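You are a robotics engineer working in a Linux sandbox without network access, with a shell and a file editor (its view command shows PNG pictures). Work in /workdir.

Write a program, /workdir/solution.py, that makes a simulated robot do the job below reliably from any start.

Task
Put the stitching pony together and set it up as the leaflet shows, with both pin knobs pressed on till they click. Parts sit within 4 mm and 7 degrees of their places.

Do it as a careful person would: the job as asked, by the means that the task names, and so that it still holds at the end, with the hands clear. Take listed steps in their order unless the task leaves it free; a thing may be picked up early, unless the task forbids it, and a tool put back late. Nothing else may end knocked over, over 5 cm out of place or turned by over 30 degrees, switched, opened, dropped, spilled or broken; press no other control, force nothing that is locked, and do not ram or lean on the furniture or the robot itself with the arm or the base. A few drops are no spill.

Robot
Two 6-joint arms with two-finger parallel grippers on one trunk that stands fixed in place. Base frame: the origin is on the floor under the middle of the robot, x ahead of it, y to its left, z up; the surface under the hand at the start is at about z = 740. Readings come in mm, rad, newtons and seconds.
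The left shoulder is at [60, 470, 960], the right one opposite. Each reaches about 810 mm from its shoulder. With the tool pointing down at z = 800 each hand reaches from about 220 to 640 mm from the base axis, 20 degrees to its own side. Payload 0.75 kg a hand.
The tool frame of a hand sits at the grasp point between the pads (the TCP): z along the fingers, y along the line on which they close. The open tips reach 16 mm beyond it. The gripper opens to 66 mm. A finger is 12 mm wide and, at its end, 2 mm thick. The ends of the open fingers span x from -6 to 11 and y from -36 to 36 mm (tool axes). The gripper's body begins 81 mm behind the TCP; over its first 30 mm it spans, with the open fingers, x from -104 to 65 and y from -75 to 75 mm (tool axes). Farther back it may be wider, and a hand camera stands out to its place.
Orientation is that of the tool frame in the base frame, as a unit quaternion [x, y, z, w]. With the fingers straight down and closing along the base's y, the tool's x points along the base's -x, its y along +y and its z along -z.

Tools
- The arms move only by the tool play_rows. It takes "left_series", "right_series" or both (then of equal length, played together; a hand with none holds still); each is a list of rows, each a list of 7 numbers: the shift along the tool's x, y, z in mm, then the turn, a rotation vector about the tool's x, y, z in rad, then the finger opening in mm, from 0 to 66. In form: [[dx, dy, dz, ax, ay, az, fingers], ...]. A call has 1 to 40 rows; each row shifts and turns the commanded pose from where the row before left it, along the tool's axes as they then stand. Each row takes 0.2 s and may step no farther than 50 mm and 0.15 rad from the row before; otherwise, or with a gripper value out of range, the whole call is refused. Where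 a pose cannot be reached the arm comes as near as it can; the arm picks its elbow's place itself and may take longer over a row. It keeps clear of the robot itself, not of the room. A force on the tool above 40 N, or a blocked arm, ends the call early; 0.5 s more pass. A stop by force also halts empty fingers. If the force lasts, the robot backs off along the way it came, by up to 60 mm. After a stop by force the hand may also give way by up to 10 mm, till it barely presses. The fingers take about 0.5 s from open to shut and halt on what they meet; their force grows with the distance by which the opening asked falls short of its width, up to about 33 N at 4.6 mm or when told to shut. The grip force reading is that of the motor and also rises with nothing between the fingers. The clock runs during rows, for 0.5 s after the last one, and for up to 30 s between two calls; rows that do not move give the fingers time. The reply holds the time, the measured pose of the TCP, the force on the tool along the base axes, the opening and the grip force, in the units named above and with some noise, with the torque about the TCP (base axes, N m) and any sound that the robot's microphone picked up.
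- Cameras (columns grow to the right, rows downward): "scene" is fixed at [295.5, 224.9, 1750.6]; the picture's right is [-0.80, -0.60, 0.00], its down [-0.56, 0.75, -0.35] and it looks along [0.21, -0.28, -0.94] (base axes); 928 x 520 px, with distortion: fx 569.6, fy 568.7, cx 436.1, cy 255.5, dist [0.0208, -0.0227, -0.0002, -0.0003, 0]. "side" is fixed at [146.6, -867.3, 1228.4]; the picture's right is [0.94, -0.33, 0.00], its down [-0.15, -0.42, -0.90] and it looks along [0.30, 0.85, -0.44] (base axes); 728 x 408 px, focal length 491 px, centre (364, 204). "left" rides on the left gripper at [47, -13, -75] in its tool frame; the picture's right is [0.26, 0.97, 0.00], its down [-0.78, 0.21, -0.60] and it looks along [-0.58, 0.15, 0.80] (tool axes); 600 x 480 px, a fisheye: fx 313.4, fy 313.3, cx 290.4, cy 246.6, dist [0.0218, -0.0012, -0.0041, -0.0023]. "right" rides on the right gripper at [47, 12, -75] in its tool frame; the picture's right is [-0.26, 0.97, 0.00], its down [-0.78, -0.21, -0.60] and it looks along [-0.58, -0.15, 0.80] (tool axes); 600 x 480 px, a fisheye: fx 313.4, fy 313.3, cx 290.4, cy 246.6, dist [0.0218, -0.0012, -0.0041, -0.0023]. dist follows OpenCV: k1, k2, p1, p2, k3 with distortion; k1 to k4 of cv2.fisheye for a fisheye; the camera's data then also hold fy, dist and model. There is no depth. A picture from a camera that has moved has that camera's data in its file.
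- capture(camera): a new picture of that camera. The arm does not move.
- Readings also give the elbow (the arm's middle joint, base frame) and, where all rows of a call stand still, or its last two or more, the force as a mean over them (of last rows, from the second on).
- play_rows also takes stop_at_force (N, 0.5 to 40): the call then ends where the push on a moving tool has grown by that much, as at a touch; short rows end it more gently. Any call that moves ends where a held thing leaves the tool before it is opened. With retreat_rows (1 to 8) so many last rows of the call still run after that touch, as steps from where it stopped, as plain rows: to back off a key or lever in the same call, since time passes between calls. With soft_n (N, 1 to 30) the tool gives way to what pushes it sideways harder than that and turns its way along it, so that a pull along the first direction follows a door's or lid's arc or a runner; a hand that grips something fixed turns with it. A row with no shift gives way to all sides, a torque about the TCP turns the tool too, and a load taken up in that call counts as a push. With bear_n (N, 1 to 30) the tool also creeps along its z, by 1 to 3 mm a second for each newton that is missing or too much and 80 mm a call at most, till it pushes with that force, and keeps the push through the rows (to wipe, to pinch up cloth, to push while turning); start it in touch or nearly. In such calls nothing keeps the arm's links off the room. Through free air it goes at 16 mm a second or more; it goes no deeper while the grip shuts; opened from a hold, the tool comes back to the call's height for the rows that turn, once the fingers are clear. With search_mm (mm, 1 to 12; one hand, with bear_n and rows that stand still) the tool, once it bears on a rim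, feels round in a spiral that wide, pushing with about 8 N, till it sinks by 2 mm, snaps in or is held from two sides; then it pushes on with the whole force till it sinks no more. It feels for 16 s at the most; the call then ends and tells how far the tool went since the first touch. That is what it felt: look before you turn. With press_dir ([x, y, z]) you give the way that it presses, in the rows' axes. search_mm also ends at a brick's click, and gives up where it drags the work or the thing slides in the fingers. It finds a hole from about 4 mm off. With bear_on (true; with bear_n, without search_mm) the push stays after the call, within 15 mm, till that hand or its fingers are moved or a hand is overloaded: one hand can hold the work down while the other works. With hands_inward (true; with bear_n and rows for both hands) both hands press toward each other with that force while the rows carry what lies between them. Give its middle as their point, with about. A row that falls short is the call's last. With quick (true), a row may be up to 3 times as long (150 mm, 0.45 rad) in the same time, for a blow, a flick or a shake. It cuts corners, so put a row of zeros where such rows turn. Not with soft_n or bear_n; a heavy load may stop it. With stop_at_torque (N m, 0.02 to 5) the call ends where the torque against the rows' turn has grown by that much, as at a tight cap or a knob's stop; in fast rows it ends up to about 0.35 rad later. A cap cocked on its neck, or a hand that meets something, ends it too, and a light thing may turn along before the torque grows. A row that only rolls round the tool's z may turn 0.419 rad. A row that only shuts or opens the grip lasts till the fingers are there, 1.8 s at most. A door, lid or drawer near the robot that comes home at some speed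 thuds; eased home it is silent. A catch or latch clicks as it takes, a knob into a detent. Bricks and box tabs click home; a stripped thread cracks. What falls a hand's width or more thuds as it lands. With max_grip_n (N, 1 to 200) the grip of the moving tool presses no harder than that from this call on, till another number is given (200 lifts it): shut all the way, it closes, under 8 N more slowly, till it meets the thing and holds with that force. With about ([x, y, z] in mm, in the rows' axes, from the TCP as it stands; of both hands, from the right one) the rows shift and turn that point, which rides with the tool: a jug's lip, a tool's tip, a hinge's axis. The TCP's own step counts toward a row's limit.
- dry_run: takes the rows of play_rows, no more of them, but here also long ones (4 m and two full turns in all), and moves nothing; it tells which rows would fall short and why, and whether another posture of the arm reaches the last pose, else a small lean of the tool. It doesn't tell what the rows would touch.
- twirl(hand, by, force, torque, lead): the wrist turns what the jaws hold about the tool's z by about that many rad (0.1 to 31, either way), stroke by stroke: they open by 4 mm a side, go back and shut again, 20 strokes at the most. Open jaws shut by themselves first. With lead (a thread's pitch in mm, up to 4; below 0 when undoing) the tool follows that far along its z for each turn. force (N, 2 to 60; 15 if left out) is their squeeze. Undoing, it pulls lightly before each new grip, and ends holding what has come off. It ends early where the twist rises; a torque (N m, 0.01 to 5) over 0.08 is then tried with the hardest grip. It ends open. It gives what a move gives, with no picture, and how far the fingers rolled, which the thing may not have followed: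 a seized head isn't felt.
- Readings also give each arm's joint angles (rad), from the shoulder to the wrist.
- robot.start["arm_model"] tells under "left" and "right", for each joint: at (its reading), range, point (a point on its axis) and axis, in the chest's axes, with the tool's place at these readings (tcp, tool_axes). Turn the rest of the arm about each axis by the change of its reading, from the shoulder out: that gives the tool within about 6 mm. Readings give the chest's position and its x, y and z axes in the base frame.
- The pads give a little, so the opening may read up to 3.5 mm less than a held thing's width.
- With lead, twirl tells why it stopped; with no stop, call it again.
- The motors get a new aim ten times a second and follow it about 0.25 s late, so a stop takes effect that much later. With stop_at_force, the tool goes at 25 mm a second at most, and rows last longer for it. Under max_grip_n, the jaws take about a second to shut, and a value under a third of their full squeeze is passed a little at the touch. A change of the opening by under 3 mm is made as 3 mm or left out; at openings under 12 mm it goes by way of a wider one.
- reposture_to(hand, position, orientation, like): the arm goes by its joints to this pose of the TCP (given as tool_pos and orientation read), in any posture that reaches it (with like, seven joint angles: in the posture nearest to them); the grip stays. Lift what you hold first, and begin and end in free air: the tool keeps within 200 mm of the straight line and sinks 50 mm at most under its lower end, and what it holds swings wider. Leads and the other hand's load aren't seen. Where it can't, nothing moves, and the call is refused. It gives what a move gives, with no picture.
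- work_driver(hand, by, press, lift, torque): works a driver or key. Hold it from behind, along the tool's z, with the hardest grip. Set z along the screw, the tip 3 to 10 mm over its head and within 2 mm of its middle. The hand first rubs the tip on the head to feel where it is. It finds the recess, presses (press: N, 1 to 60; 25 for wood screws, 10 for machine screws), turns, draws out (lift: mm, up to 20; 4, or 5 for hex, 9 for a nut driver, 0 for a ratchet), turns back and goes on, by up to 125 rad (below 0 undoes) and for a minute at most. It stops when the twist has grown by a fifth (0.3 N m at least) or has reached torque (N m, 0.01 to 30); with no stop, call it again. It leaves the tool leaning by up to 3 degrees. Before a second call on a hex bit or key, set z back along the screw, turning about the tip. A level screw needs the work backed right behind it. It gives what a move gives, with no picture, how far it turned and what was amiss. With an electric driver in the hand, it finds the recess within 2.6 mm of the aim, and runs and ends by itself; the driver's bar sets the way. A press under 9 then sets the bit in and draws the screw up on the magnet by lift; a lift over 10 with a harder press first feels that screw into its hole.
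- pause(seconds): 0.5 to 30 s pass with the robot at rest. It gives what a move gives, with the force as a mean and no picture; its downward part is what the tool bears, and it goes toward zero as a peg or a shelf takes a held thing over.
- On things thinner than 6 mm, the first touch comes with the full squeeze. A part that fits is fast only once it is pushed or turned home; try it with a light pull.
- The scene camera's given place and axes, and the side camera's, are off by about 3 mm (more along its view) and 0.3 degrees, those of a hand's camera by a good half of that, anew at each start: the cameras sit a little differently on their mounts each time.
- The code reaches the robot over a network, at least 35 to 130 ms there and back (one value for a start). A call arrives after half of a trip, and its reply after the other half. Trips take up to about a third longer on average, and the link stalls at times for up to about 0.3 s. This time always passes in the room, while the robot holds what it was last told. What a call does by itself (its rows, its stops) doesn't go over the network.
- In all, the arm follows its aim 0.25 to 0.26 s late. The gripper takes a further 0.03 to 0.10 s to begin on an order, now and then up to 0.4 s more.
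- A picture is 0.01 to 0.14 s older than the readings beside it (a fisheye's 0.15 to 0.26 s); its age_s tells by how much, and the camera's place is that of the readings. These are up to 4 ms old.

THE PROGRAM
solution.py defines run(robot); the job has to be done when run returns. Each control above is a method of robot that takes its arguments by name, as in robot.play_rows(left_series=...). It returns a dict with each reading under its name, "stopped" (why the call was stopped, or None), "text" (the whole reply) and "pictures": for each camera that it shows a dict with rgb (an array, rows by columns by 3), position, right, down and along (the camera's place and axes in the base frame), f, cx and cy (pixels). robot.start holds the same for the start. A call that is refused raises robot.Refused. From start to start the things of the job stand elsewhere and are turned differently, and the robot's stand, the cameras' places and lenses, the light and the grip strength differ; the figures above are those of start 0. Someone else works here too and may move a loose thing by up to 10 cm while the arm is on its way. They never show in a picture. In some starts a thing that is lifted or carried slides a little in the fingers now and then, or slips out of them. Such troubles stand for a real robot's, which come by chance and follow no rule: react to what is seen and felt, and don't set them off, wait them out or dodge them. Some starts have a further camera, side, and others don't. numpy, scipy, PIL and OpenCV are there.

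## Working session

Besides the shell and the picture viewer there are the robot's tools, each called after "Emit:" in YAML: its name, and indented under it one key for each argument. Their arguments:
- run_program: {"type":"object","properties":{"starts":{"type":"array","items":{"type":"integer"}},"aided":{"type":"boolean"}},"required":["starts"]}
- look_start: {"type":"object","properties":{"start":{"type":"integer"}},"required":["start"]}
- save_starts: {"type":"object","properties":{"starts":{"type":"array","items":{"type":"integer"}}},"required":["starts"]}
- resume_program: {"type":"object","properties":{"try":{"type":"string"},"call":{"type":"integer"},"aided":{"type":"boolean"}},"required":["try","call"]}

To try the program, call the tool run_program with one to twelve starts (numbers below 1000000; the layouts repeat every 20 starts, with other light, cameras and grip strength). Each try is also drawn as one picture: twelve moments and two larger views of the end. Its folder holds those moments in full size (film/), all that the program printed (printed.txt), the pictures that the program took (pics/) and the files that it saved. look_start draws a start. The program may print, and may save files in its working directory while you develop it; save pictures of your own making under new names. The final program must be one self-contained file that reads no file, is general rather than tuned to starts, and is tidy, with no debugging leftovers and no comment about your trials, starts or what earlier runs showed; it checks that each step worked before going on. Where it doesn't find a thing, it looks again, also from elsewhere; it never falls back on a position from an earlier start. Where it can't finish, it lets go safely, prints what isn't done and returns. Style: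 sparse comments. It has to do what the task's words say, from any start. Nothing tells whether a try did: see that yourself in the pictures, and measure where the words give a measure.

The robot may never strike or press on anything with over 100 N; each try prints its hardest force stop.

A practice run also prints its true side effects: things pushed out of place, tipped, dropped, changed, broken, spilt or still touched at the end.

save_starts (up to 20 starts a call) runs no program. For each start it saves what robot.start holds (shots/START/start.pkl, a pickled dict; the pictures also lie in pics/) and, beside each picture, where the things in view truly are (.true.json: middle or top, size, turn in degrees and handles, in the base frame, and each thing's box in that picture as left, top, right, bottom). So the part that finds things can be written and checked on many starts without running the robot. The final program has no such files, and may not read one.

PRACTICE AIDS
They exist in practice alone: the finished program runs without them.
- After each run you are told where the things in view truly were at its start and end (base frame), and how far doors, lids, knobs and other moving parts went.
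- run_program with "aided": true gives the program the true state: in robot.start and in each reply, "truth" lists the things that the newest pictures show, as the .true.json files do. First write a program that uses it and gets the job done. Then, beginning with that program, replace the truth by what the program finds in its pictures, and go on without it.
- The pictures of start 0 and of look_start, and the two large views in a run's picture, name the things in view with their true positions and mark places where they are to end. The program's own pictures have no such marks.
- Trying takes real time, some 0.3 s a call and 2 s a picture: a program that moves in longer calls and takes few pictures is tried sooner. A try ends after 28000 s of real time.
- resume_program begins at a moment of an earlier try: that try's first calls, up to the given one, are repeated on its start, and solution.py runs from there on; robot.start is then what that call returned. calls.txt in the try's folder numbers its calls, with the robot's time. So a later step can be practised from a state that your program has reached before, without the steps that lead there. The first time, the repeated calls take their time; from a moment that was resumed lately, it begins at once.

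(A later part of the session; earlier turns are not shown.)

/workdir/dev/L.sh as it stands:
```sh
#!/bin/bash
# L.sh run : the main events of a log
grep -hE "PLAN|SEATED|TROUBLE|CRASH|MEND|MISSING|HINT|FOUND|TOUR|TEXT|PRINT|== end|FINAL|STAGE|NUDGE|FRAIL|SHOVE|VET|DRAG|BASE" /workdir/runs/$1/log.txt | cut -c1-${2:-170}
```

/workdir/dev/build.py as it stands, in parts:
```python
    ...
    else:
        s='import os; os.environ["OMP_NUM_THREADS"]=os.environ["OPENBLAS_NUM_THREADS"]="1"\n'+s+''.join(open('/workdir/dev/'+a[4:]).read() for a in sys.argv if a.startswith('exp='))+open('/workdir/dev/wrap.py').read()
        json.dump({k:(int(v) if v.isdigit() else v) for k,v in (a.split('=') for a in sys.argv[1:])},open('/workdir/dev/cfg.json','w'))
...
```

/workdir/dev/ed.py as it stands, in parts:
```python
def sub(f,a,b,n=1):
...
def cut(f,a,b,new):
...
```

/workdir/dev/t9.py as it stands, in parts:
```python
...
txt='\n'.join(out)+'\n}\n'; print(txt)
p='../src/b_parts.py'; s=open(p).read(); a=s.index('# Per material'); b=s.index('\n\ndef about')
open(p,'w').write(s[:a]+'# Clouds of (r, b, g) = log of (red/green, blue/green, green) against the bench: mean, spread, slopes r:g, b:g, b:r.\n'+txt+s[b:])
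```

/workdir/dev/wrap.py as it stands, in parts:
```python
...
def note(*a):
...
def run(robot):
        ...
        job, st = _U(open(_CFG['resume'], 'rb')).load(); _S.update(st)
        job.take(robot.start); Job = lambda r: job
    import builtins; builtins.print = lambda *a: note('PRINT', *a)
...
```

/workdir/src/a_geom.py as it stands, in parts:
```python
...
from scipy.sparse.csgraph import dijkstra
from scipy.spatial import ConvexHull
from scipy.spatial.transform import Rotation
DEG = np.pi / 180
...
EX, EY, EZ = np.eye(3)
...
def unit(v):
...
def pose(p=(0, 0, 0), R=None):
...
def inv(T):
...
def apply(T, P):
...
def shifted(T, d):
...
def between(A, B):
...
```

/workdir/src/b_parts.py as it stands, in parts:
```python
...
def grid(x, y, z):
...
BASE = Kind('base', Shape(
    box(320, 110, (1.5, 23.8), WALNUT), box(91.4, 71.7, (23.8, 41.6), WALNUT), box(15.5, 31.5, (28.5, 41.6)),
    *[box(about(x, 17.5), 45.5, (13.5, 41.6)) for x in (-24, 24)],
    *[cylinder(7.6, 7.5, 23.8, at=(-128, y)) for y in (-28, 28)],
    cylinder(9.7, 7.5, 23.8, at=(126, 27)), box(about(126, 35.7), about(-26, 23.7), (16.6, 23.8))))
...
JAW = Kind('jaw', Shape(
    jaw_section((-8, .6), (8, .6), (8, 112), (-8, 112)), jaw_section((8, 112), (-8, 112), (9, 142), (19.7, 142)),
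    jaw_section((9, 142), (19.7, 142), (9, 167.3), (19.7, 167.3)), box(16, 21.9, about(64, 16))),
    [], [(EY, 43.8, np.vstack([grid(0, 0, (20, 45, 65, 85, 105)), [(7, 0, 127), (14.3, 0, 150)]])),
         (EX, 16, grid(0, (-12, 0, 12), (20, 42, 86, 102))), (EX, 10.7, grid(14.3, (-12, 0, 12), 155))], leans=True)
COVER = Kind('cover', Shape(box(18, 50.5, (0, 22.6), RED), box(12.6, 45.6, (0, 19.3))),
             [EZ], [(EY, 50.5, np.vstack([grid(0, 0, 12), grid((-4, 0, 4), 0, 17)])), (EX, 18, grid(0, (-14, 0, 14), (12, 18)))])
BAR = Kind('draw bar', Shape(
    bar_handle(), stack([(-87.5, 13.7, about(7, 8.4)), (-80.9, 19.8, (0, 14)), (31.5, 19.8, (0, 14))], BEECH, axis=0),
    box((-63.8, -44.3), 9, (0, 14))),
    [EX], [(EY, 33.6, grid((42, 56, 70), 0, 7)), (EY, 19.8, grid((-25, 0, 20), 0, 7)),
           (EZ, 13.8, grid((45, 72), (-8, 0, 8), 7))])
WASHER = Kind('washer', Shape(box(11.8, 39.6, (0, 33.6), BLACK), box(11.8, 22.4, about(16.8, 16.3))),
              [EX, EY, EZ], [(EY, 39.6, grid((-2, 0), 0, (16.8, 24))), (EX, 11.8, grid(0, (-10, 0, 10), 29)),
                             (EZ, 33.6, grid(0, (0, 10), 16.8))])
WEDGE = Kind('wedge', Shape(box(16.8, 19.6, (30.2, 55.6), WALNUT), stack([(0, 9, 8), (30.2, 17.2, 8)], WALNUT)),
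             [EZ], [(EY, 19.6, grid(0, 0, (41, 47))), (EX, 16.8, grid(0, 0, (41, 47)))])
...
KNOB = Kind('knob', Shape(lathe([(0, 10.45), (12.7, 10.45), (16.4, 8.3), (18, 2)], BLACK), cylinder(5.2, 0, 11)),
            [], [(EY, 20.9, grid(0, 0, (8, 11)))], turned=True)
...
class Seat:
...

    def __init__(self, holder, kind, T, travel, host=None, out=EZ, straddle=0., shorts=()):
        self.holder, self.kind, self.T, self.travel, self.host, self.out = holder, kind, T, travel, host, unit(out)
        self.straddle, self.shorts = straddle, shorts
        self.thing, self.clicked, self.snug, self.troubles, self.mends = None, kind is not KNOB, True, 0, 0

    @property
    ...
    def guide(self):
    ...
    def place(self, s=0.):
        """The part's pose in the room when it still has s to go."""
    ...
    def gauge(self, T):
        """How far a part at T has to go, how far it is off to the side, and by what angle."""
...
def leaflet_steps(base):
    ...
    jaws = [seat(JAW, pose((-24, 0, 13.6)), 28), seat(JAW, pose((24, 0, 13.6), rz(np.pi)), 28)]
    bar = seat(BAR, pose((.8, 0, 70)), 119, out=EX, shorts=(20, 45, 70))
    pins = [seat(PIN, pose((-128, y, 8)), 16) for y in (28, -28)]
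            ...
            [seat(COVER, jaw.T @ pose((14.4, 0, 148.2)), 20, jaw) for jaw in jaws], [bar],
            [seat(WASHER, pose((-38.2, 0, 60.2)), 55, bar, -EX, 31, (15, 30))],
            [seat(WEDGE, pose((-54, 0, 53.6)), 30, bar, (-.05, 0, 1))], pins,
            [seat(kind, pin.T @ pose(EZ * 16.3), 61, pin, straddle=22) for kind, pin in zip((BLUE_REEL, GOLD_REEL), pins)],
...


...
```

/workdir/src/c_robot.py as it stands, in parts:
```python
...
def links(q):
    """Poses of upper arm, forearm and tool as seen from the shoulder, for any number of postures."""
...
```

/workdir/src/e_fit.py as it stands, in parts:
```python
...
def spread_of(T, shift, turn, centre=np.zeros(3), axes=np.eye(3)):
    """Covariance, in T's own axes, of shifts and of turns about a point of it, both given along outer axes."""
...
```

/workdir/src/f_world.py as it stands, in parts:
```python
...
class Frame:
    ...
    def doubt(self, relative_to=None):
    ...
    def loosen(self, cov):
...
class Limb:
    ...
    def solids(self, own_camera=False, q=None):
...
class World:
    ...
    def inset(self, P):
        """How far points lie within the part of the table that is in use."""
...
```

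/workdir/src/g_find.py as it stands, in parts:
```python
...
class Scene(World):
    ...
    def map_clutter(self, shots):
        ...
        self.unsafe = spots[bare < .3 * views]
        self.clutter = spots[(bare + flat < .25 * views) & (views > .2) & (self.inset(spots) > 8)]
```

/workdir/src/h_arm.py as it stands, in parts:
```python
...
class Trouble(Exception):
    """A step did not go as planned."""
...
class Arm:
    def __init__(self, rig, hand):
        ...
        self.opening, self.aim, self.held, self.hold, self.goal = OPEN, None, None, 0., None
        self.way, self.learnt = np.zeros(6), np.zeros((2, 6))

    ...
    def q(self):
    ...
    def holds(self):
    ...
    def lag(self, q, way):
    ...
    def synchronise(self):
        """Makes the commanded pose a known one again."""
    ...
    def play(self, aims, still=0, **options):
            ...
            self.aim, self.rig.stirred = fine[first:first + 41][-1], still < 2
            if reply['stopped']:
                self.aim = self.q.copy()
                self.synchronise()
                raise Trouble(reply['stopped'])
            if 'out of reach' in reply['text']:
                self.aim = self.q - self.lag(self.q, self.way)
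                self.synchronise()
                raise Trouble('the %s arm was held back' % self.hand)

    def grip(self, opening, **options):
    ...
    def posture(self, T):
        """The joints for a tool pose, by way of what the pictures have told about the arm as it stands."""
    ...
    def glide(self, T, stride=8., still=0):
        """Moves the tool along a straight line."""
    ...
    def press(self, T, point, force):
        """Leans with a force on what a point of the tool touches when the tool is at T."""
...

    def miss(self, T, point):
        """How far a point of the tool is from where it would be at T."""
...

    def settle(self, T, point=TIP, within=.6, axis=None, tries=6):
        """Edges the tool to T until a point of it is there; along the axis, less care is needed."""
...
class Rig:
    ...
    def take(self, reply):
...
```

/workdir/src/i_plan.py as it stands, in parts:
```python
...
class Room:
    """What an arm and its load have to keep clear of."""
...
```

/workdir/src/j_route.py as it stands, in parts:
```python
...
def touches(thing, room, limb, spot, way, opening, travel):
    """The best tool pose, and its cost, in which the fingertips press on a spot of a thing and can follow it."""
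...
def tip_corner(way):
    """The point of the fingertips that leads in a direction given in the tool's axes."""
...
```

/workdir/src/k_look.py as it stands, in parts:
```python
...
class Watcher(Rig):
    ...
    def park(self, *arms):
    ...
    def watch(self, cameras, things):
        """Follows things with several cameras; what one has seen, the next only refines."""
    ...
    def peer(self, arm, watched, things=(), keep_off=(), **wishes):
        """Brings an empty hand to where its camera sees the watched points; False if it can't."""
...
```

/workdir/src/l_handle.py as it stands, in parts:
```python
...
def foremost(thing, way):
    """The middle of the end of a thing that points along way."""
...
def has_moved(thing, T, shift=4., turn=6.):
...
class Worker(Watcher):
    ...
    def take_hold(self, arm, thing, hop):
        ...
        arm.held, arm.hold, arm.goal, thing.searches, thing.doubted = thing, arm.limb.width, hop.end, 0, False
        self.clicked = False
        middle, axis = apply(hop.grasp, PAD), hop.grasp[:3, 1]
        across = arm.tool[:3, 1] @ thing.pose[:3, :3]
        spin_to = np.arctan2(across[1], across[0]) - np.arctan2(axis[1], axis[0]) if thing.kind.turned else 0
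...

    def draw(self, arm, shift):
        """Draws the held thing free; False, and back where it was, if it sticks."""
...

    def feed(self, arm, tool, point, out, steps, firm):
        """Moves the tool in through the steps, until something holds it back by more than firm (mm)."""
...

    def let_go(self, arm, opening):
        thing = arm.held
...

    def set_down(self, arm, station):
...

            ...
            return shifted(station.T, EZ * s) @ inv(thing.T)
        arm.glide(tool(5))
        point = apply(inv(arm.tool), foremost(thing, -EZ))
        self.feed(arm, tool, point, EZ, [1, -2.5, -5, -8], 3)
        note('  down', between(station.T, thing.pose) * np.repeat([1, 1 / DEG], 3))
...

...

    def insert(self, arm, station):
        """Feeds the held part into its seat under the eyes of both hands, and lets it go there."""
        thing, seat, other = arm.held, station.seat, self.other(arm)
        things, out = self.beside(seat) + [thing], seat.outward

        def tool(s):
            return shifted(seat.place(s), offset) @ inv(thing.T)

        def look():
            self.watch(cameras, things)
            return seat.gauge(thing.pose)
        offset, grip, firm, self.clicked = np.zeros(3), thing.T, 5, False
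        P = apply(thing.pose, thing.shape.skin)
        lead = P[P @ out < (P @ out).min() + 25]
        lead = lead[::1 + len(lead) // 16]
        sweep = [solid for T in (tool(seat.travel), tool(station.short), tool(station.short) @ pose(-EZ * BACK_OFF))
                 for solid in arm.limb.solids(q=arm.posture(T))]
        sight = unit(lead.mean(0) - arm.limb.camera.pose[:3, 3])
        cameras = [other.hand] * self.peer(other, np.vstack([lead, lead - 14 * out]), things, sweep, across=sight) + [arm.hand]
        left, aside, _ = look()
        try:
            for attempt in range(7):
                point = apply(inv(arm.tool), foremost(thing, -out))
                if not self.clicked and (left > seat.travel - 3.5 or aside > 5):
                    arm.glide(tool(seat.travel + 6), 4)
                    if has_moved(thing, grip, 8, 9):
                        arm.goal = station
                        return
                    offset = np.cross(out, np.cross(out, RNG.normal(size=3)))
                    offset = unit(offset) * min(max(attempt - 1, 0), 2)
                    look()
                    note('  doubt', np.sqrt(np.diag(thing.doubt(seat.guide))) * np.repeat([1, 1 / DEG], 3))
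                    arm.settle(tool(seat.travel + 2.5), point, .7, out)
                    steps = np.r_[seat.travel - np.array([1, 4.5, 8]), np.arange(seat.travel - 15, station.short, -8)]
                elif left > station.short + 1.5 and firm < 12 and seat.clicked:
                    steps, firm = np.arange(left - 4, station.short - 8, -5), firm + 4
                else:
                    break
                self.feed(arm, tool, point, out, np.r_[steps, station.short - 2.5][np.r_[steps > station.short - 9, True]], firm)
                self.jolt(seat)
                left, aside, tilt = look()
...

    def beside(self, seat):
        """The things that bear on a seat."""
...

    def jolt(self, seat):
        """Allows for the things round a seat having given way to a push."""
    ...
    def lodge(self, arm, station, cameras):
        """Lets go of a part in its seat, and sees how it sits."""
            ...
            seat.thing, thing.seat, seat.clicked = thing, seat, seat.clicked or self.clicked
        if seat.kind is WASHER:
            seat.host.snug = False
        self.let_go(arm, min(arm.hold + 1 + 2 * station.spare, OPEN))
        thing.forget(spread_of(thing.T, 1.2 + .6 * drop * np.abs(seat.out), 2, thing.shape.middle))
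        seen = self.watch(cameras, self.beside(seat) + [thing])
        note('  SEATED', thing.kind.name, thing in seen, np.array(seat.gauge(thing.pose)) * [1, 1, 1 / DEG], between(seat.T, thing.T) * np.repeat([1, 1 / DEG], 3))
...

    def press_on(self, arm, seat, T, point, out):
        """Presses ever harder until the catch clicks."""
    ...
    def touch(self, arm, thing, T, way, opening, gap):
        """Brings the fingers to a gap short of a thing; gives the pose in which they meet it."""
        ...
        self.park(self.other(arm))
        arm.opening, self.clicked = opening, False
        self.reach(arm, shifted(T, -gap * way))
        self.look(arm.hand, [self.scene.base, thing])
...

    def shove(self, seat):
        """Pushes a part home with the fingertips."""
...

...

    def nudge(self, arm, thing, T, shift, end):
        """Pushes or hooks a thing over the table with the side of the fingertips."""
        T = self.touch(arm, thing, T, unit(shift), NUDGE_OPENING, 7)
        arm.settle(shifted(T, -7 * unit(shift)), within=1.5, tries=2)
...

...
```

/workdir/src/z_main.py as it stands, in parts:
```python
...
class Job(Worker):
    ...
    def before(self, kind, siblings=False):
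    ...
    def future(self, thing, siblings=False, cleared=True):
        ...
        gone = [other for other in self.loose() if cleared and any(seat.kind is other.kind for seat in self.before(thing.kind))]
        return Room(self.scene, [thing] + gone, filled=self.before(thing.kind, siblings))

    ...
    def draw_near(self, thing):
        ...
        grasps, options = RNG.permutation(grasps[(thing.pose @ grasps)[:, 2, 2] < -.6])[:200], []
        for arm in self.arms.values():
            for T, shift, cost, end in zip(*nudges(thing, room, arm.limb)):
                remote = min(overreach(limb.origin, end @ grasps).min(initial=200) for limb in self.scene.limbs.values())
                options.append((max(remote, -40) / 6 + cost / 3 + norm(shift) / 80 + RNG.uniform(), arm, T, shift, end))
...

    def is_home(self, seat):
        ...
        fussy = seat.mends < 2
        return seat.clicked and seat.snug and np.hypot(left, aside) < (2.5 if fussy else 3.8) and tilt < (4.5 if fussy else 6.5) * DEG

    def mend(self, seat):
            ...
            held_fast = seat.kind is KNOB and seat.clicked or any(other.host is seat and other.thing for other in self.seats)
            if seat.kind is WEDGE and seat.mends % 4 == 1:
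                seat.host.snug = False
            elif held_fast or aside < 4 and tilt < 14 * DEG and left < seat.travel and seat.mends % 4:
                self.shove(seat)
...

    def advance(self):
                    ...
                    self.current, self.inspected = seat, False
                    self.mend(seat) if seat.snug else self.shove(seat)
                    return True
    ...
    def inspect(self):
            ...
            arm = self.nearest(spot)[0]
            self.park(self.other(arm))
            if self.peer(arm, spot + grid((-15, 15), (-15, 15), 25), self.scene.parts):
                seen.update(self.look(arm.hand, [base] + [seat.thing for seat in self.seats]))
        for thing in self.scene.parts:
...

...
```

View /workdir/v/a.png

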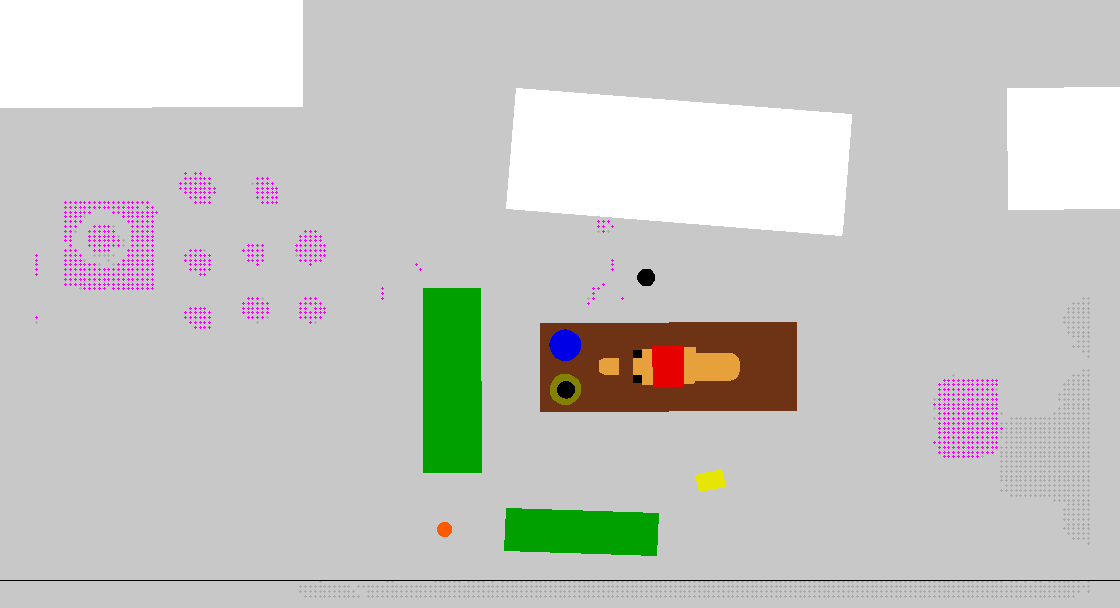

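```bash
cd /workdir/dev; rm -rf /tmp/src_bak2; cp -r ../src /tmp/src_bak2; cat > /tmp/e1.py <<'E'
from ed import *
sub('h_arm.py','''    def miss(self, T, point):''','''    def feel(self, way):
        """Feels round for the hole on whose rim the held part bears."""
        ahead = between(*links([self.q, self.posture(shifted(self.tool, 5 * way))])[2])[:3]
        self.rig.take(self.rig.robot.play_rows(**{self.hand + '_series': [[0.] * 6 + [float(self.opening)]] * 4},
                                               bear_n=2, search_mm=4, press_dir=unit(ahead).tolist()))
        self.synchronise()
        if not self.holds():
            raise Trouble('the part has slipped out')

    def miss(self, T, point):''')
sub('h_arm.py','''                self.aim = self.q.copy()
                self.synchronise()
                raise Trouble(reply['stopped'])
            if 'out of reach' in reply['text']:
                self.aim = self.q - self.lag(self.q, self.way)
                self.synchronise()
                raise Trouble('the %s arm was held back' % self.hand)
''','''                self.synchronise()
                raise Trouble(reply['stopped'] or 'the %s arm was held back' % self.hand)
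''')
sub('h_arm.py',"if reply['stopped']:","if reply['stopped'] or 'out of reach' in reply['text']:")
sub('b_parts.py','''out=EZ, straddle=0., shorts=()):''','''out=EZ, force=9., straddle=0., shorts=()):''')
sub('b_parts.py','''        self.straddle, self.shorts = straddle, shorts
        self.thing, self.clicked, self.snug, self.troubles, self.mends = None, kind is not KNOB, True, 0, 0
''','''        self.force, self.straddle, self.shorts, self.upright = force, straddle, shorts, self.out[2] > .9
        self.thing, self.clicked, self.troubles, self.mends = None, kind is not KNOB, 0, 0
''')
sub('b_parts.py','119, out=EX, shorts','119, out=EX, force=3, shorts')
sub('b_parts.py','55, bar, -EX, 31, (15, 30))','55, bar, -EX, 6, 31, (15, 30))')
sub('b_parts.py','30, bar, (-.05, 0, 1))','30, bar, (-.05, 0, 1), 3)')
cut('l_handle.py','    def feed(self','    def let_go','''    def feed(self, arm, tool, point, out, end, force=0.):
        """Moves the tool in to the end, pressing up to a force where it is held back; gives how far out it stays."""
        def left():
            return arm.miss(tool(0), point) @ out
        for s in np.r_[np.arange(left() - 3, end + 1, -3), end]:
            arm.glide(tool(s), 3)
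            note('  feed', s, arm.miss(tool(s), point), arm.force)
            for push in np.arange(3, force + 1, 3):
                if left() > s + 3.2 and not self.clicked:
                    arm.press(tool(left()), point, -out * push)
                    note('    push', push, arm.miss(tool(s), point), arm.force)
            if left() > s + 3.2 or self.clicked:
                break
        return left()

''')
sub('l_handle.py','self.feed(arm, tool, point, EZ, [1, -2.5, -5, -8], 3)','self.feed(arm, tool, point, EZ, -8)')
cut('l_handle.py','    def insert(self','    def beside','''    def insert(self, arm, station):
        """Feeds the held part into its seat under the eyes of both hands, and lets it go there."""
        thing, seat, other = arm.held, station.seat, self.other(arm)
        things, out = self.beside(seat) + [thing], seat.outward

        def tool(s):
            return shifted(seat.place(s), offset) @ inv(thing.T)

        def look():
            self.watch(cameras, things)
            return seat.gauge(thing.pose)
        offset, grip, inside, self.clicked = np.zeros(3), thing.T, seat.travel - 3.5, False
        P = apply(thing.pose, thing.shape.skin)
        lead = P[P @ out < (P @ out).min() + 25]
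        lead = lead[::1 + len(lead) // 16]
        sweep = [solid for T in (tool(seat.travel), tool(station.short), tool(station.short) @ pose(-EZ * BACK_OFF))
                 for solid in arm.limb.solids(q=arm.posture(T))]
        sight = unit(lead.mean(0) - arm.limb.camera.pose[:3, 3])
        cameras = [other.hand] * self.peer(other, np.vstack([lead, lead - 14 * out]), things, sweep, across=sight) + [arm.hand]
        look()
        if seat.kind is WASHER and self.push(other, seat.host, sweep):
            cameras = [arm.hand]
        try:
            for attempt in range(6):
                offset = unit(np.cross(out, RNG.normal(size=3))) * min(max(attempt - 1, 0), 2)
                arm.glide(tool(seat.travel + 6), 4)
                if has_moved(thing, grip, 8, 9):
                    arm.goal = station
                    return self.ease(other)
                look()
                note('  doubt', np.sqrt(np.diag(thing.doubt(seat.guide))) * np.repeat([1, 1 / DEG], 3))
                point = apply(inv(arm.tool), foremost(thing, -out))
                arm.settle(tool(seat.travel + 2.5), point, .7, out)
                left = self.feed(arm, tool, point, out, inside - 3.5, 0 if seat.upright else seat.force)
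                if left > inside and seat.upright and not self.clicked:
                    arm.feel(-out)
                    miss = arm.miss(tool(0), point)
                    left, offset = miss @ out, offset + miss - out * (miss @ out)
                    note('  FELT', thing.kind.name, left, offset)
                if left < inside and not self.clicked:
                    self.feed(arm, tool, point, out, station.short or -6, seat.force)
                self.jolt(seat)
                left, aside, tilt = look()
                note('  gauge', left, aside, tilt / DEG)
                if self.clicked or left < inside and aside < 5:
                    break
            else:
                raise Trouble('the %s does not go in' % thing.kind.name)
            if not seat.clicked:
                self.press_on(arm, seat, tool(0), point, out)
                look()
        except Trouble:
            if not arm.holds() or not self.clicked and self.draw(arm, tool(seat.travel + 10)[:3, 3] - arm.tool[:3, 3]):
                raise
        self.lodge(arm, station, cameras)

''')
sub('l_handle.py','''        if seat.kind is WASHER:
            seat.host.snug = False
        self.let_go(arm, min(arm.hold + 1 + 2 * station.spare, OPEN))
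''','''        self.let_go(arm, min(arm.hold + 1 + 2 * station.spare, OPEN))
        self.ease(self.other(arm))
''')
sub('l_handle.py','''        self.park(self.other(arm))
        arm.opening, self.clicked = opening, False
''','''        arm.opening, self.clicked = opening, False
''')
cut('l_handle.py','    def shove(self','    def nudge','''    def touching(self, arm, seat, keep_off=()):
        thing, out = seat.thing, seat.outward
        room, left = Room(self.scene, [thing], keep_off), max(seat.gauge(thing.pose)[0], 0)
        return touches(thing, room, arm.limb, foremost(thing, out), -out, seat.straddle, left)

    def push(self, arm, seat, keep_off=()):
        """Pushes a part home with the fingertips, and keeps them there; False if they can't get at it."""
        thing, out = seat.thing, seat.outward
        T, cost = self.touching(arm, seat, self.other(arm).limb.solids() + list(keep_off))
        note('  SHOVE', thing.kind.name, arm.hand, seat.gauge(thing.pose)[0], cost)
        if np.isinf(cost):
            return False
        T = self.touch(arm, thing, T, -out, seat.straddle, 16)
        point, left = tip_corner(-out @ T[:3, :3]), max(seat.gauge(thing.pose)[0], 0)

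        def tool(s):
            return shifted(T, out * (s - left))
        arm.settle(tool(left + 5), point, 1., out)
        arm.pushing = seat
        went = np.clip(left - self.feed(arm, tool, point, out, -8, seat.force + 3 * seat.upright), 0, left)
        if not seat.clicked:
            self.press_on(arm, seat, tool(0), point, out)
        for moved in [thing] + [other.thing for other in self.seats if other.host is seat and other.thing]:
            moved.T = shifted(moved.T, -seat.out * went)
            moved.loosen(spread_of(moved.T, 1 + (1.5 + went / 5) * np.abs(seat.out), 1.5, moved.shape.middle))
        return True

    def ease(self, arm):
        """Takes the fingertips off the part on which they push."""
        seat, arm.pushing = arm.pushing, None
        if seat:
            arm.glide(shifted(arm.tool, seat.outward * 20), still=1)
            self.jolt(seat)
            self.look(arm.hand, self.beside(seat) + [seat.thing])
            note('  SHOVED', seat.kind.name, np.array(seat.gauge(seat.thing.pose)) * [1, 1, 1 / DEG])

    def shove(self, *seats):
        """Pushes parts home; if they ride on the draw bar, the other hand holds that in."""
        bar = seats[0].host if seats[0].guide.kind is BAR else None
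        self.park()
        arm = min(self.arms.values(), key=lambda arm: sum(min(self.touching(arm, seat)[1], 99) for seat in seats) + (
            min(self.touching(self.other(arm), bar)[1], 30) if bar else 0))
        if bar and not self.push(self.other(arm), bar) and self.push(arm, bar):
            self.ease(arm)
        for seat in seats:
            if not self.push(arm, seat):
                raise Trouble('no way to push the %s home' % seat.kind.name)
            self.ease(arm)
        self.ease(self.other(arm))

''')
sub('l_handle.py','''        T = self.touch(arm, thing, T, unit(shift), NUDGE''','''        self.park(self.other(arm))
        T = self.touch(arm, thing, T, unit(shift), NUDGE''')
sub('l_handle.py','''        for arm in self.arms.values():
            if arm.held and not arm.holds():''','''        for arm in self.arms.values():
            self.ease(arm)
            if arm.held and not arm.holds():''')
sub('h_arm.py','''        self.way, self.learnt =''','''        self.pushing, self.way, self.learnt = None,''')
sub('l_handle.py','''        arm.glide(tool(5))
''','''        self.clicked = False
        arm.glide(tool(5))
''')
sub('z_main.py','seat.clicked and seat.snug and','seat.clicked and')
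sub('z_main.py','self.mend(seat) if seat.snug else self.shove(seat)','self.mend(seat)')
sub('z_main.py','''            if seat.kind is WEDGE and seat.mends % 4 == 1:
                seat.host.snug = False
''','''            if seat.kind is WEDGE and seat.mends % 4:
                self.shove(self.seats[self.seats.index(seat) - 1], *[seat] * (seat.mends % 4 > 1))
''')
sub('z_main.py','''        return Room(self.scene, [thing] + gone, filled=self.before(thing.kind, siblings))''',
'''        drift = [(seat.kind.shape, shifted(seat.place(), d)) for seat in self.before(thing.kind) if siblings
                 and seat.kind in (JAW, COVER, BAR) for d in grid((-12, 12), (-15, 15), 0)]
        return Room(self.scene, [thing] + gone, drift, self.before(thing.kind, siblings))''')
sub('g_find.py','''        self.clutter = spots[(bare + flat < .25 * views) & (views > .2) & (self.inset(spots) > 8)]''',
'''        spots = spots[(bare + flat < .25 * views) & (views > .2) & (self.inset(spots) > 8)]
        self.clutter = spots[KDTree(spots).query_ball_point(spots, 13, return_length=True) > 5]''')
sub('a_geom.py','import ConvexHull','import ConvexHull, KDTree')
sub('/workdir/dev/wrap.py',"job.take(robot.start);","[a.__dict__.setdefault('pushing', None) for a in job.arms.values()]; [(s.__dict__.setdefault('force', n.force), s.__dict__.setdefault('upright', n.upright)) for s, n in zip(job.seats, [x for st in leaflet_steps(None) for x in st])]\n        job.take(robot.start);")
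sub('/workdir/dev/L.sh','|BASE"','|BASE|FELT"')
E
PYTHONPATH=. python3 /tmp/e1.py; grep -n "pushing, self.way" -B2 -A2 ../src/h_arm.py; python3 build.py resume=/workdir/runs/023_start4/snap582.pkl seats=9; ls ../runs/023_start4/snap58*
```

```text
24-        self.sign = np.array([-1, 1, 1, -1, 1, -1]) if hand == 'left' else np.ones(6)
25-        self.opening, self.aim, self.held, self.hold, self.goal = OPEN, None, None, 0., None
26:        self.pushing, self.way, self.learnt = None, np.zeros(6), np.zeros((2, 6))
27-
28-    @property
../runs/023_start4/snap582.pkl
```

Emit:
resume_program:
  try: "023_start4"
  call: 582

```text
start 4: the program ran to its end; ended at 5840 s after 2453 calls; force stops 1, the hardest at 67 N; side effects: none; picture: runs/026_start4/film.png
truly, at the start (base frame, mm): stitching pony base middle [514.0, 79.0, 761.0], turned -90.0 degrees; spacer block middle [555.0, 367.0, 781.0], turned -112.0 degrees; pony jaw middle [364.0, 334.0, 754.0], turned 58.0 degrees; leather jaw cover middle [520.0, -235.0, 751.0], turned 39.0 degrees; pony jaw middle [608.0, 311.0, 831.0], turned -90.0 degrees; leather jaw cover middle [604.0, -114.0, 751.0], turned -84.0 degrees; draw bar middle [370.0, -80.0, 747.0], turned -79.0 degrees; leather washer middle [505.0, -138.0, 757.0], turned -150.0 degrees; wedge middle [302.0, 132.0, 768.0], turned 146.0 degrees; reel pin middle [362.0, 206.0, 785.0], turned -88.0 degrees; thread reel middle [667.0, -188.0, 764.0], turned -91.0 degrees; reel pin middle [364.0, 160.0, 785.0], turned -88.0 degrees; thread reel middle [597.0, -214.0, 764.0], turned 128.0 degrees; needle case middle [426.0, 185.0, 771.0], turned -162.0 degrees; beeswax block middle [724.0, -178.0, 752.0], turned 130.0 degrees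; pin knob middle [300.0, -31.0, 749.0], turned -28.0 degrees
truly, at the end (base frame, mm): stitching pony base middle [494.0, 142.0, 761.0], turned -157.0 degrees; spacer block middle [494.0, 142.0, 811.0], turned -157.0 degrees; pony jaw middle [511.0, 148.0, 838.0], turned 23.0 degrees; leather jaw cover middle [485.0, 138.0, 913.0], turned -158.0 degrees; pony jaw middle [478.0, 135.0, 838.0], turned -157.0 degrees; leather jaw cover middle [503.0, 145.0, 913.0], turned -158.0 degrees; draw bar middle [493.0, 141.0, 817.0], turned -157.0 degrees; leather washer middle [529.0, 157.0, 817.0], turned 23.0 degrees; wedge middle [543.0, 162.0, 828.0], turned -155.0 degrees; reel pin middle [345.0, 213.0, 785.0], turned -125.0 degrees; thread reel middle [667.0, -188.0, 764.0], turned -91.0 degrees; reel pin middle [319.0, 175.0, 785.0], turned -125.0 degrees; thread reel middle [597.0, -214.0, 764.0], turned 128.0 degrees; needle case middle [431.0, 235.0, 749.0], turned 51.0 degrees; beeswax block middle [724.0, -178.0, 752.0], turned 130.0 degrees; pin knob middle [300.0, -31.0, 749.0], turned -28.0 degrees
```

```bash
cd /workdir; cat > dev/F.sh <<'E'
#!/bin/bash
# F.sh run [from to] : the feeds of a log
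awk -F/ -v a=${2:-0} -v b=${3:-99999} '$1>=a && $1<=b' /workdir/runs/$1/log.txt | grep -v "travel\| look \|== adv" | cut -c1-${4:-110} | awk '/settle/{l=$0;next}{if(l)print substr(l,1,40); l="";print}'
E
chmod +x dev/F.sh; dev/F.sh $(ls runs | tail -1) | head -150
```

```text
584/212 PLAN washer (left) 6.46 grasp [-3.8 0.0 29.0] [0.4 -0.0 -0.9] 39.60 0
596/215   settle 2 [-0.7 -0.8 0.4] 0.20 
599/216   gripped 38.90 39.60
601/217   draw 2.81
602/217   draw 1.20
604/218   lifted 38.90 [0.7 0.1 -1.2 0.3 -0.4 0.2]
604/218   deliver washer seat [514.1 120.1 801.3] [-0.0 0.0 1.0]
612/222   SHOVE draw bar right -0.29 0.14
619/223   settle 5 [-0.2 -0.7 -0.5] 0.11
620/223   feed 2.71 [-0.6 0.3 2.7] [-4.7 -3.9 1.7]
621/223   feed -0.29 [-0.1 -0.2 -0.8] [-4.5 -3.2 2.3]
622/223   feed -3.29 [2.6 -2.8 -0.9] [-5.2 -6.0 -0.3]
623/223   feed -6.29 [4.6 -5.6 -1.1] [-8.4 -8.4 3.6]
624/223     push 3 [4.1 -5.8 -0.5] [7.0 1.8 -5.5]
627/224   doubt [1.2 0.7 0.9 1.2 0.8 0.7]
630/224   settle 3 [-0.6 0.7 -0.6] 0.39 
631/224   feed 55.19 [1.2 0.3 -0.8] [-6.9 3.0 1.9]
632/224   feed 52.19 [-0.0 0.5 -1.4] [-6.7 3.9 1.3]
633/224   feed 49.19 [1.2 0.4 0.8] [-6.8 3.9 0.2]
634/224   feed 48.00 [0.4 0.7 -0.2] [2.4 -1.5 -0.7]
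635/224   feed 45.73 [-0.1 0.3 -1.3] [-7.0 2.2 1.4]
636/224   feed 42.73 [0.1 0.1 -0.5] [-6.1 3.7 0.1]
637/224   feed 39.73 [-0.1 0.2 -0.7] [-7.4 3.9 1.0]
638/224   feed 36.73 [0.1 1.0 -0.8] [-6.9 2.9 1.5]
639/224   feed 33.73 [0.2 -0.2 -0.8] [-7.2 4.0 0.7]
640/224   feed 30.73 [0.0 0.6 -0.8] [-7.5 3.8 0.7]
641/224   feed 27.73 [-0.1 0.3 -0.4] [-7.4 3.7 1.0]
642/224   feed 24.73 [-0.2 0.1 -0.4] [-8.1 3.7 0.4]
643/224   feed 21.73 [-0.2 0.0 -1.0] [-7.3 4.5 1.4]
644/224   feed 18.73 [0.4 0.8 -0.3] [-7.4 3.7 1.7]
645/224   feed 15.73 [0.2 0.7 0.1] [-4.5 2.7 0.6]
646/224   feed 12.73 [-0.4 1.8 -1.3] [-5.7 4.0 1.4]
647/224   feed 9.73 [-0.3 -0.1 -0.7] [-6.9 3.7 -0.2]
648/224   feed 6.73 [0.1 0.8 -1.0] [-7.7 5.1 -0.2]
649/224   feed 3.73 [0.3 0.4 -0.8] [-4.5 3.7 1.5]
650/224   feed 0.73 [-0.1 0.8 -0.6] [-6.8 4.0 1.2]
651/224   feed -2.27 [0.1 0.7 -1.0] [-7.2 5.6 1.2]
652/224   feed -6.00 [1.6 4.0 -1.3] [-8.7 7.1 1.6]
653/224     push 3 [1.9 3.9 -1.3] [8.0 -2.2 -2.2]
654/224     push 6 [1.9 3.9 -0.9] [2.6 1.7 -4.9]
656/225   gauge -1.87 0.97 1.62
662/226   SHOVED draw bar [-1.5 1.3 1.5]
663/227   SEATED washer True [-1.0 0.6 0.6] [0.6 1.0 -0.5 -0.0 -0.8 0.3]
665/229 MISSING washer (0.21 nan)
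668/230 PLAN wedge (left) 4.72 grasp [-9.7 0.0 54.7] [0.6 -0.0 -0.8] 19.60 0
678/233   settle 1 [-0.1 0.2 -0.4] 0.28 
681/234   gripped 18.90 19.60
683/235   draw 1.67
684/235   draw 1.51
686/236   lifted 18.90 [-0.1 0.0 1.5 -0.9 -0.3 -0.0]
686/236   deliver wedge seat [515.8 136.0 793.6] [0.0 -0.0 1.0]
697/242   doubt [0.6 0.6 0.3 0.8 0.8 0.7]
699/242   settle 2 [0.5 0.3 -0.7] 0.34 [
700/242   feed 28.83 [-1.3 -0.1 -1.0] [-7.1 2.4 0.8]
701/242   feed 25.83 [-0.8 -0.6 0.8] [-2.8 1.3 2.3]
702/242   feed 23.00 [-1.0 -0.6 -0.3] [-3.3 2.4 1.3]
703/242   feed 19.69 [-1.1 -0.2 0.9] [0.4 0.7 2.0]
704/242   feed 16.69 [-1.0 -0.2 0.3] [-1.5 1.7 1.8]
705/242   feed 13.69 [-0.4 -0.5 1.7] [1.8 0.2 2.9]
706/242   feed 10.69 [-0.2 -0.7 2.5] [1.1 0.2 2.1]
707/242   feed 7.69 [-0.5 -1.3 2.2] [0.6 -0.5 2.6]
708/242   feed 4.69 [-0.3 -1.7 3.7] [-0.1 1.2 4.9]
709/242     push 3 [-0.2 -1.2 3.1] [4.4 -1.1 5.3]
710/242   feed 1.69 [0.3 -1.5 6.0] [-1.7 2.3 7.2]
711/242     push 3 [0.4 -1.3 5.7] [1.0 0.5 7.0]
714/244   gauge 8.50 0.69 1.38
720/246   SEATED wedge True [8.8 0.8 3.8] [0.6 1.1 8.9 0.2 1.5 -2.6]
727/250 MEND wedge 8.67 0.78 3.53
728/250   SHOVE draw bar right 0.88 0.14
734/251   settle 4 [0.5 -0.8 -0.3] 0.27 
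735/251   feed 3.71 [0.5 -1.2 -1.5] [-5.9 -3.7 3.5]
736/251   feed 0.71 [0.2 -0.4 -1.0] [-5.0 -3.5 3.1]
737/251   feed -2.29 [1.8 -2.4 -0.8] [-5.9 -3.1 3.3]
738/251   feed -5.29 [4.3 -5.0 -1.3] [-5.9 -6.5 3.8]
739/251     push 3 [3.5 -4.6 -1.0] [6.9 4.0 -5.7]
739/251   SHOVE washer left 1.04 0.66
745/252   settle 4 [0.2 -0.2 -0.6] 0.22 
746/252   feed 3.84 [-0.7 0.2 -0.1] [-5.3 2.2 3.6]
747/252   feed 0.84 [-0.7 1.0 -0.5] [-5.5 2.0 2.2]
748/252   feed -2.16 [0.9 3.1 -1.5] [-6.6 3.2 3.7]
749/252   feed -5.16 [2.6 5.3 -1.7] [-6.4 5.1 2.9]
750/252     push 3 [2.5 5.2 -1.6] [3.4 -0.3 -3.6]
751/252     push 6 [1.6 5.3 -0.9] [3.8 0.5 -5.8]
754/253   SHOVED washer [-1.6 0.5 1.4]
757/254   SHOVED draw bar [-1.1 1.2 1.3]
764/258 MEND wedge 8.84 1.65 2.24
765/258   SHOVE draw bar right -1.16 0.14
769/259   settle 2 [0.4 0.1 -0.5] 0.39 [
770/259   feed 1.95 [0.9 -0.0 2.3] [-4.7 -2.0 0.2]
771/259   feed -1.05 [1.5 -1.9 -0.8] [-5.8 -4.0 3.2]
772/259   feed -4.05 [3.4 -4.5 -1.0] [-7.3 -6.8 3.3]
773/259     push 3 [3.0 -4.5 -0.8] [7.1 2.9 -5.7]
773/259   SHOVE washer left -1.63 0.86
777/260   settle 2 [0.2 -1.0 0.5] 0.32 [
778/260   feed 1.04 [1.3 0.9 1.8] [-3.7 2.0 1.4]
779/260   feed -1.96 [2.1 3.7 -0.2] [-5.0 4.1 2.1]
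780/260     push 3 [1.9 3.4 1.7] [4.8 -1.0 -2.4]
781/260     push 6 [2.0 3.3 2.3] [-1.2 2.0 -1.4]
784/261   SHOVED washer [1.2 1.1 10.9]
784/261   SHOVE wedge left 8.38 0.15
785/261   TEXT stopped in row 26 (left hand): the held thing left the tool; the commanded pose is now the meas
786/261 TROUBLE stopped in row 26 (left hand): the held thing left the tool; the commanded pose is now the mea
790/262   SHOVED draw bar [-1.4 1.2 1.5]
794/264 MISSING draw bar (0.20 nan)
797/265 MISSING needle case (0.00 0.27)
804/269 HINT needle case True 0.90 [430.8 237.9 748.9]
811/272 FOUND needle case True 0.89 [430.7 238.1 748.9] [-0.0 -1.0 0.0]
816/274 MEND washer 3.36 0.98 1.88
817/274   SHOVE draw bar right 1.75 0.17
820/275   settle 1 [0.0 -0.7 1.0] 0.53 [
821/275   feed 2.67 [1.9 -1.2 0.0] [-5.9 -4.4 3.1]
822/275   feed -0.33 [3.0 -2.6 0.1] [-6.4 -5.1 3.1]
823/275   feed -3.33 [5.7 -5.2 -0.2] [-6.0 -6.3 3.1]
824/275     push 3 [2.7 -5.8 -0.7] [8.8 5.2 -6.7]
824/275   SHOVE washer left -0.75 1.29
828/276   settle 2 [0.7 0.6 0.6] 0.32 [1
829/276   feed 3.52 [-0.1 -0.1 -0.9] [-5.7 1.2 2.0]
830/276   feed 0.52 [-0.1 -0.3 0.0] [-5.7 2.3 2.7]
831/276   feed -2.48 [-0.3 1.2 0.0] [-6.3 3.2 4.2]
832/276   feed -5.48 [2.1 3.3 -0.9] [-6.2 3.0 4.2]
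833/276     push 3 [2.6 3.3 0.2] [5.8 -1.1 -3.8]
834/276     push 6 [2.2 3.3 1.3] [6.2 0.0 -4.6]
837/277   SHOVED washer [0.6 0.4 3.2]
840/278   SHOVED draw bar [-0.1 0.2 0.9]
847/282 MEND wedge 8.98 1.59 2.34
848/282   SHOVE draw bar right -0.12 0.16
851/283   settle 1 [0.2 0.3 0.3] 0.18 [0
852/283   feed 1.71 [1.4 -0.8 0.0] [-4.8 -3.8 3.1]
853/283   feed -1.29 [2.2 -1.7 0.5] [-7.1 -4.8 2.4]
854/283   feed -4.29 [4.1 -4.5 -0.3] [-6.8 -7.2 4.6]
855/283     push 3 [2.8 -4.2 1.2] [6.4 2.6 -4.5]
855/283   SHOVE washer left 0.21 0.75
858/284   settle 1 [-0.5 -0.1 -0.2] 0.25
859/284   feed 3.30 [-0.0 -0.1 -0.6] [-3.7 2.0 0.9]
860/284   feed 0.30 [2.1 0.7 1.8] [-6.0 2.1 3.0]
861/284   feed -2.70 [2.0 3.6 1.2] [1.9 1.3 2.4]
862/284     push 3 [1.6 3.5 1.3] [0.5 0.1 -1.7]
863/284     push 6 [1.6 3.4 1.6] [2.9 0.4 -3.7]
866/285   SHOVED washer [-0.2 0.6 5.1]
866/285   SHOVE wedge left 8.61 0.15
866/285 TROUBLE no clear way for the left arm
871/286   SHOVED draw bar [-1.0 1.3 0.6]
886/294 MEND wedge 9.49 0.63 3.31
888/296 PLAN wedge (left) 4.50 grasp [-10.6 0.0 53.4] [0.7 -0.0 -0.7] 19.60 0
898/299   settle 1 [0.9 0.0 -0.2] 0.33 [
901/300   gripped 18.90 19.60
903/301   draw -8.04
909/302   SEATED wedge True [6.4 3.3 4.4] [-5.7 1.3 5.4 -1.4 3.3 -2.0]
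915/306 MEND wedge 6.83 1.76 2.14
916/306   SHOVE draw bar right -0.57 0.16
```

```bash
cd /workdir; dev/L.sh 026_start4 130 | head -70; cd dev; python3 t25.py 026_start4 -45,0,80 50 243r 245r 249r 250r 257r 258r 281r 282r
```

```text
584/212 PLAN washer (left) 6.46 grasp [-3.8 0.0 29.0] [0.4 -0.0 -0.9] 39.60 0
612/222   SHOVE draw bar right -0.29 0.14
662/226   SHOVED draw bar [-1.5 1.3 1.5]
663/227   SEATED washer True [-1.0 0.6 0.6] [0.6 1.0 -0.5 -0.0 -0.8 0.3]
665/229 MISSING washer (0.21 nan)
668/230 PLAN wedge (left) 4.72 grasp [-9.7 0.0 54.7] [0.6 -0.0 -0.8] 19.60 0
720/246   SEATED wedge True [8.8 0.8 3.8] [0.6 1.1 8.9 0.2 1.5 -2.6]
727/250 MEND wedge 8.67 0.78 3.53
728/250   SHOVE draw bar right 0.88 0.14
739/251   SHOVE washer left 1.04 0.66
754/253   SHOVED washer [-1.6 0.5 1.4]
757/254   SHOVED draw bar [-1.1 1.2 1.3]
764/258 MEND wedge 8.84 1.65 2.24
765/258   SHOVE draw bar right -1.16 0.14
773/259   SHOVE washer left -1.63 0.86
784/261   SHOVED washer [1.2 1.1 10.9]
784/261   SHOVE wedge left 8.38 0.15
785/261   TEXT stopped in row 26 (left hand): the held thing left the tool; the commanded pose is now the measured one ()
786/261 TROUBLE stopped in row 26 (left hand): the held thing left the tool; the commanded pose is now the measured one
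790/262   SHOVED draw bar [-1.4 1.2 1.5]
794/264 MISSING draw bar (0.20 nan)
797/265 MISSING needle case (0.00 0.27)
804/269 HINT needle case True 0.90 [430.8 237.9 748.9]
811/272 FOUND needle case True 0.89 [430.7 238.1 748.9] [-0.0 -1.0 0.0]
816/274 MEND washer 3.36 0.98 1.88
817/274   SHOVE draw bar right 1.75 0.17
824/275   SHOVE washer left -0.75 1.29
837/277   SHOVED washer [0.6 0.4 3.2]
840/278   SHOVED draw bar [-0.1 0.2 0.9]
847/282 MEND wedge 8.98 1.59 2.34
848/282   SHOVE draw bar right -0.12 0.16
855/283   SHOVE washer left 0.21 0.75
866/285   SHOVED washer [-0.2 0.6 5.1]
866/285   SHOVE wedge left 8.61 0.15
866/285 TROUBLE no clear way for the left arm
871/286   SHOVED draw bar [-1.0 1.3 0.6]
886/294 MEND wedge 9.49 0.63 3.31
888/296 PLAN wedge (left) 4.50 grasp [-10.6 0.0 53.4] [0.7 -0.0 -0.7] 19.60 0
909/302   SEATED wedge True [6.4 3.3 4.4] [-5.7 1.3 5.4 -1.4 3.3 -2.0]
915/306 MEND wedge 6.83 1.76 2.14
916/306   SHOVE draw bar right -0.57 0.16
923/307   SHOVE washer left -0.42 1.03
935/309   SHOVED washer [-0.5 1.1 3.8]
938/310   SHOVED draw bar [-0.8 0.6 0.6]
945/314 MEND wedge 7.11 0.70 3.15
946/314   SHOVE draw bar right -0.75 0.16
957/315   SHOVE washer left 0.00 0.86
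969/317   SHOVED washer [0.9 0.3 4.3]
969/317   SHOVE wedge left 6.19 0.14
982/319   SHOVED wedge [0.0 0.6 3.0]
985/320   SHOVED draw bar [-2.1 0.6 1.3]
987/322 MISSING base (0.22 nan)
992/324 MISSING rack (nan 0.29)
994/325 MISSING pin tray (0.16 0.09)
997/326   TEXT stopped in row 16 (left hand): the force on the tool passed its limit at 67 N (the readings are from after the stop
998/326   TEXT None (stops so far: 1, the hardest at 67 N)
998/326 TROUBLE stopped in row 16 (left hand): the force on the tool passed its limit at 67 N (the readings are from after the sto
999/326   TEXT None (stops so far: 1, the hardest at 67 N)
1000/326   TEXT None (stops so far: 1, the hardest at 67 N)
1002/328 MISSING jaw (0.00 0.19)
1003/328   TEXT None (stops so far: 1, the hardest at 67 N)
1005/329   TEXT None (stops so far: 1, the hardest at 67 N)
1006/330 MISSING cover (0.00 0.00)
1007/330   TEXT None (stops so far: 1, the hardest at 67 N)
1009/331   TEXT None (stops so far: 1, the hardest at 67 N)
1010/332 MISSING cover (0.00 0.08)
1011/332   TEXT None (stops so far: 1, the hardest at 67 N)
1013/333   TEXT None (stops so far: 1, the hardest at 67 N)
1015/334   TEXT None (stops so far: 1, the hardest at 67 N)
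1017/336 HINT base True 0.74 [494.9 144.8 761.6]
```

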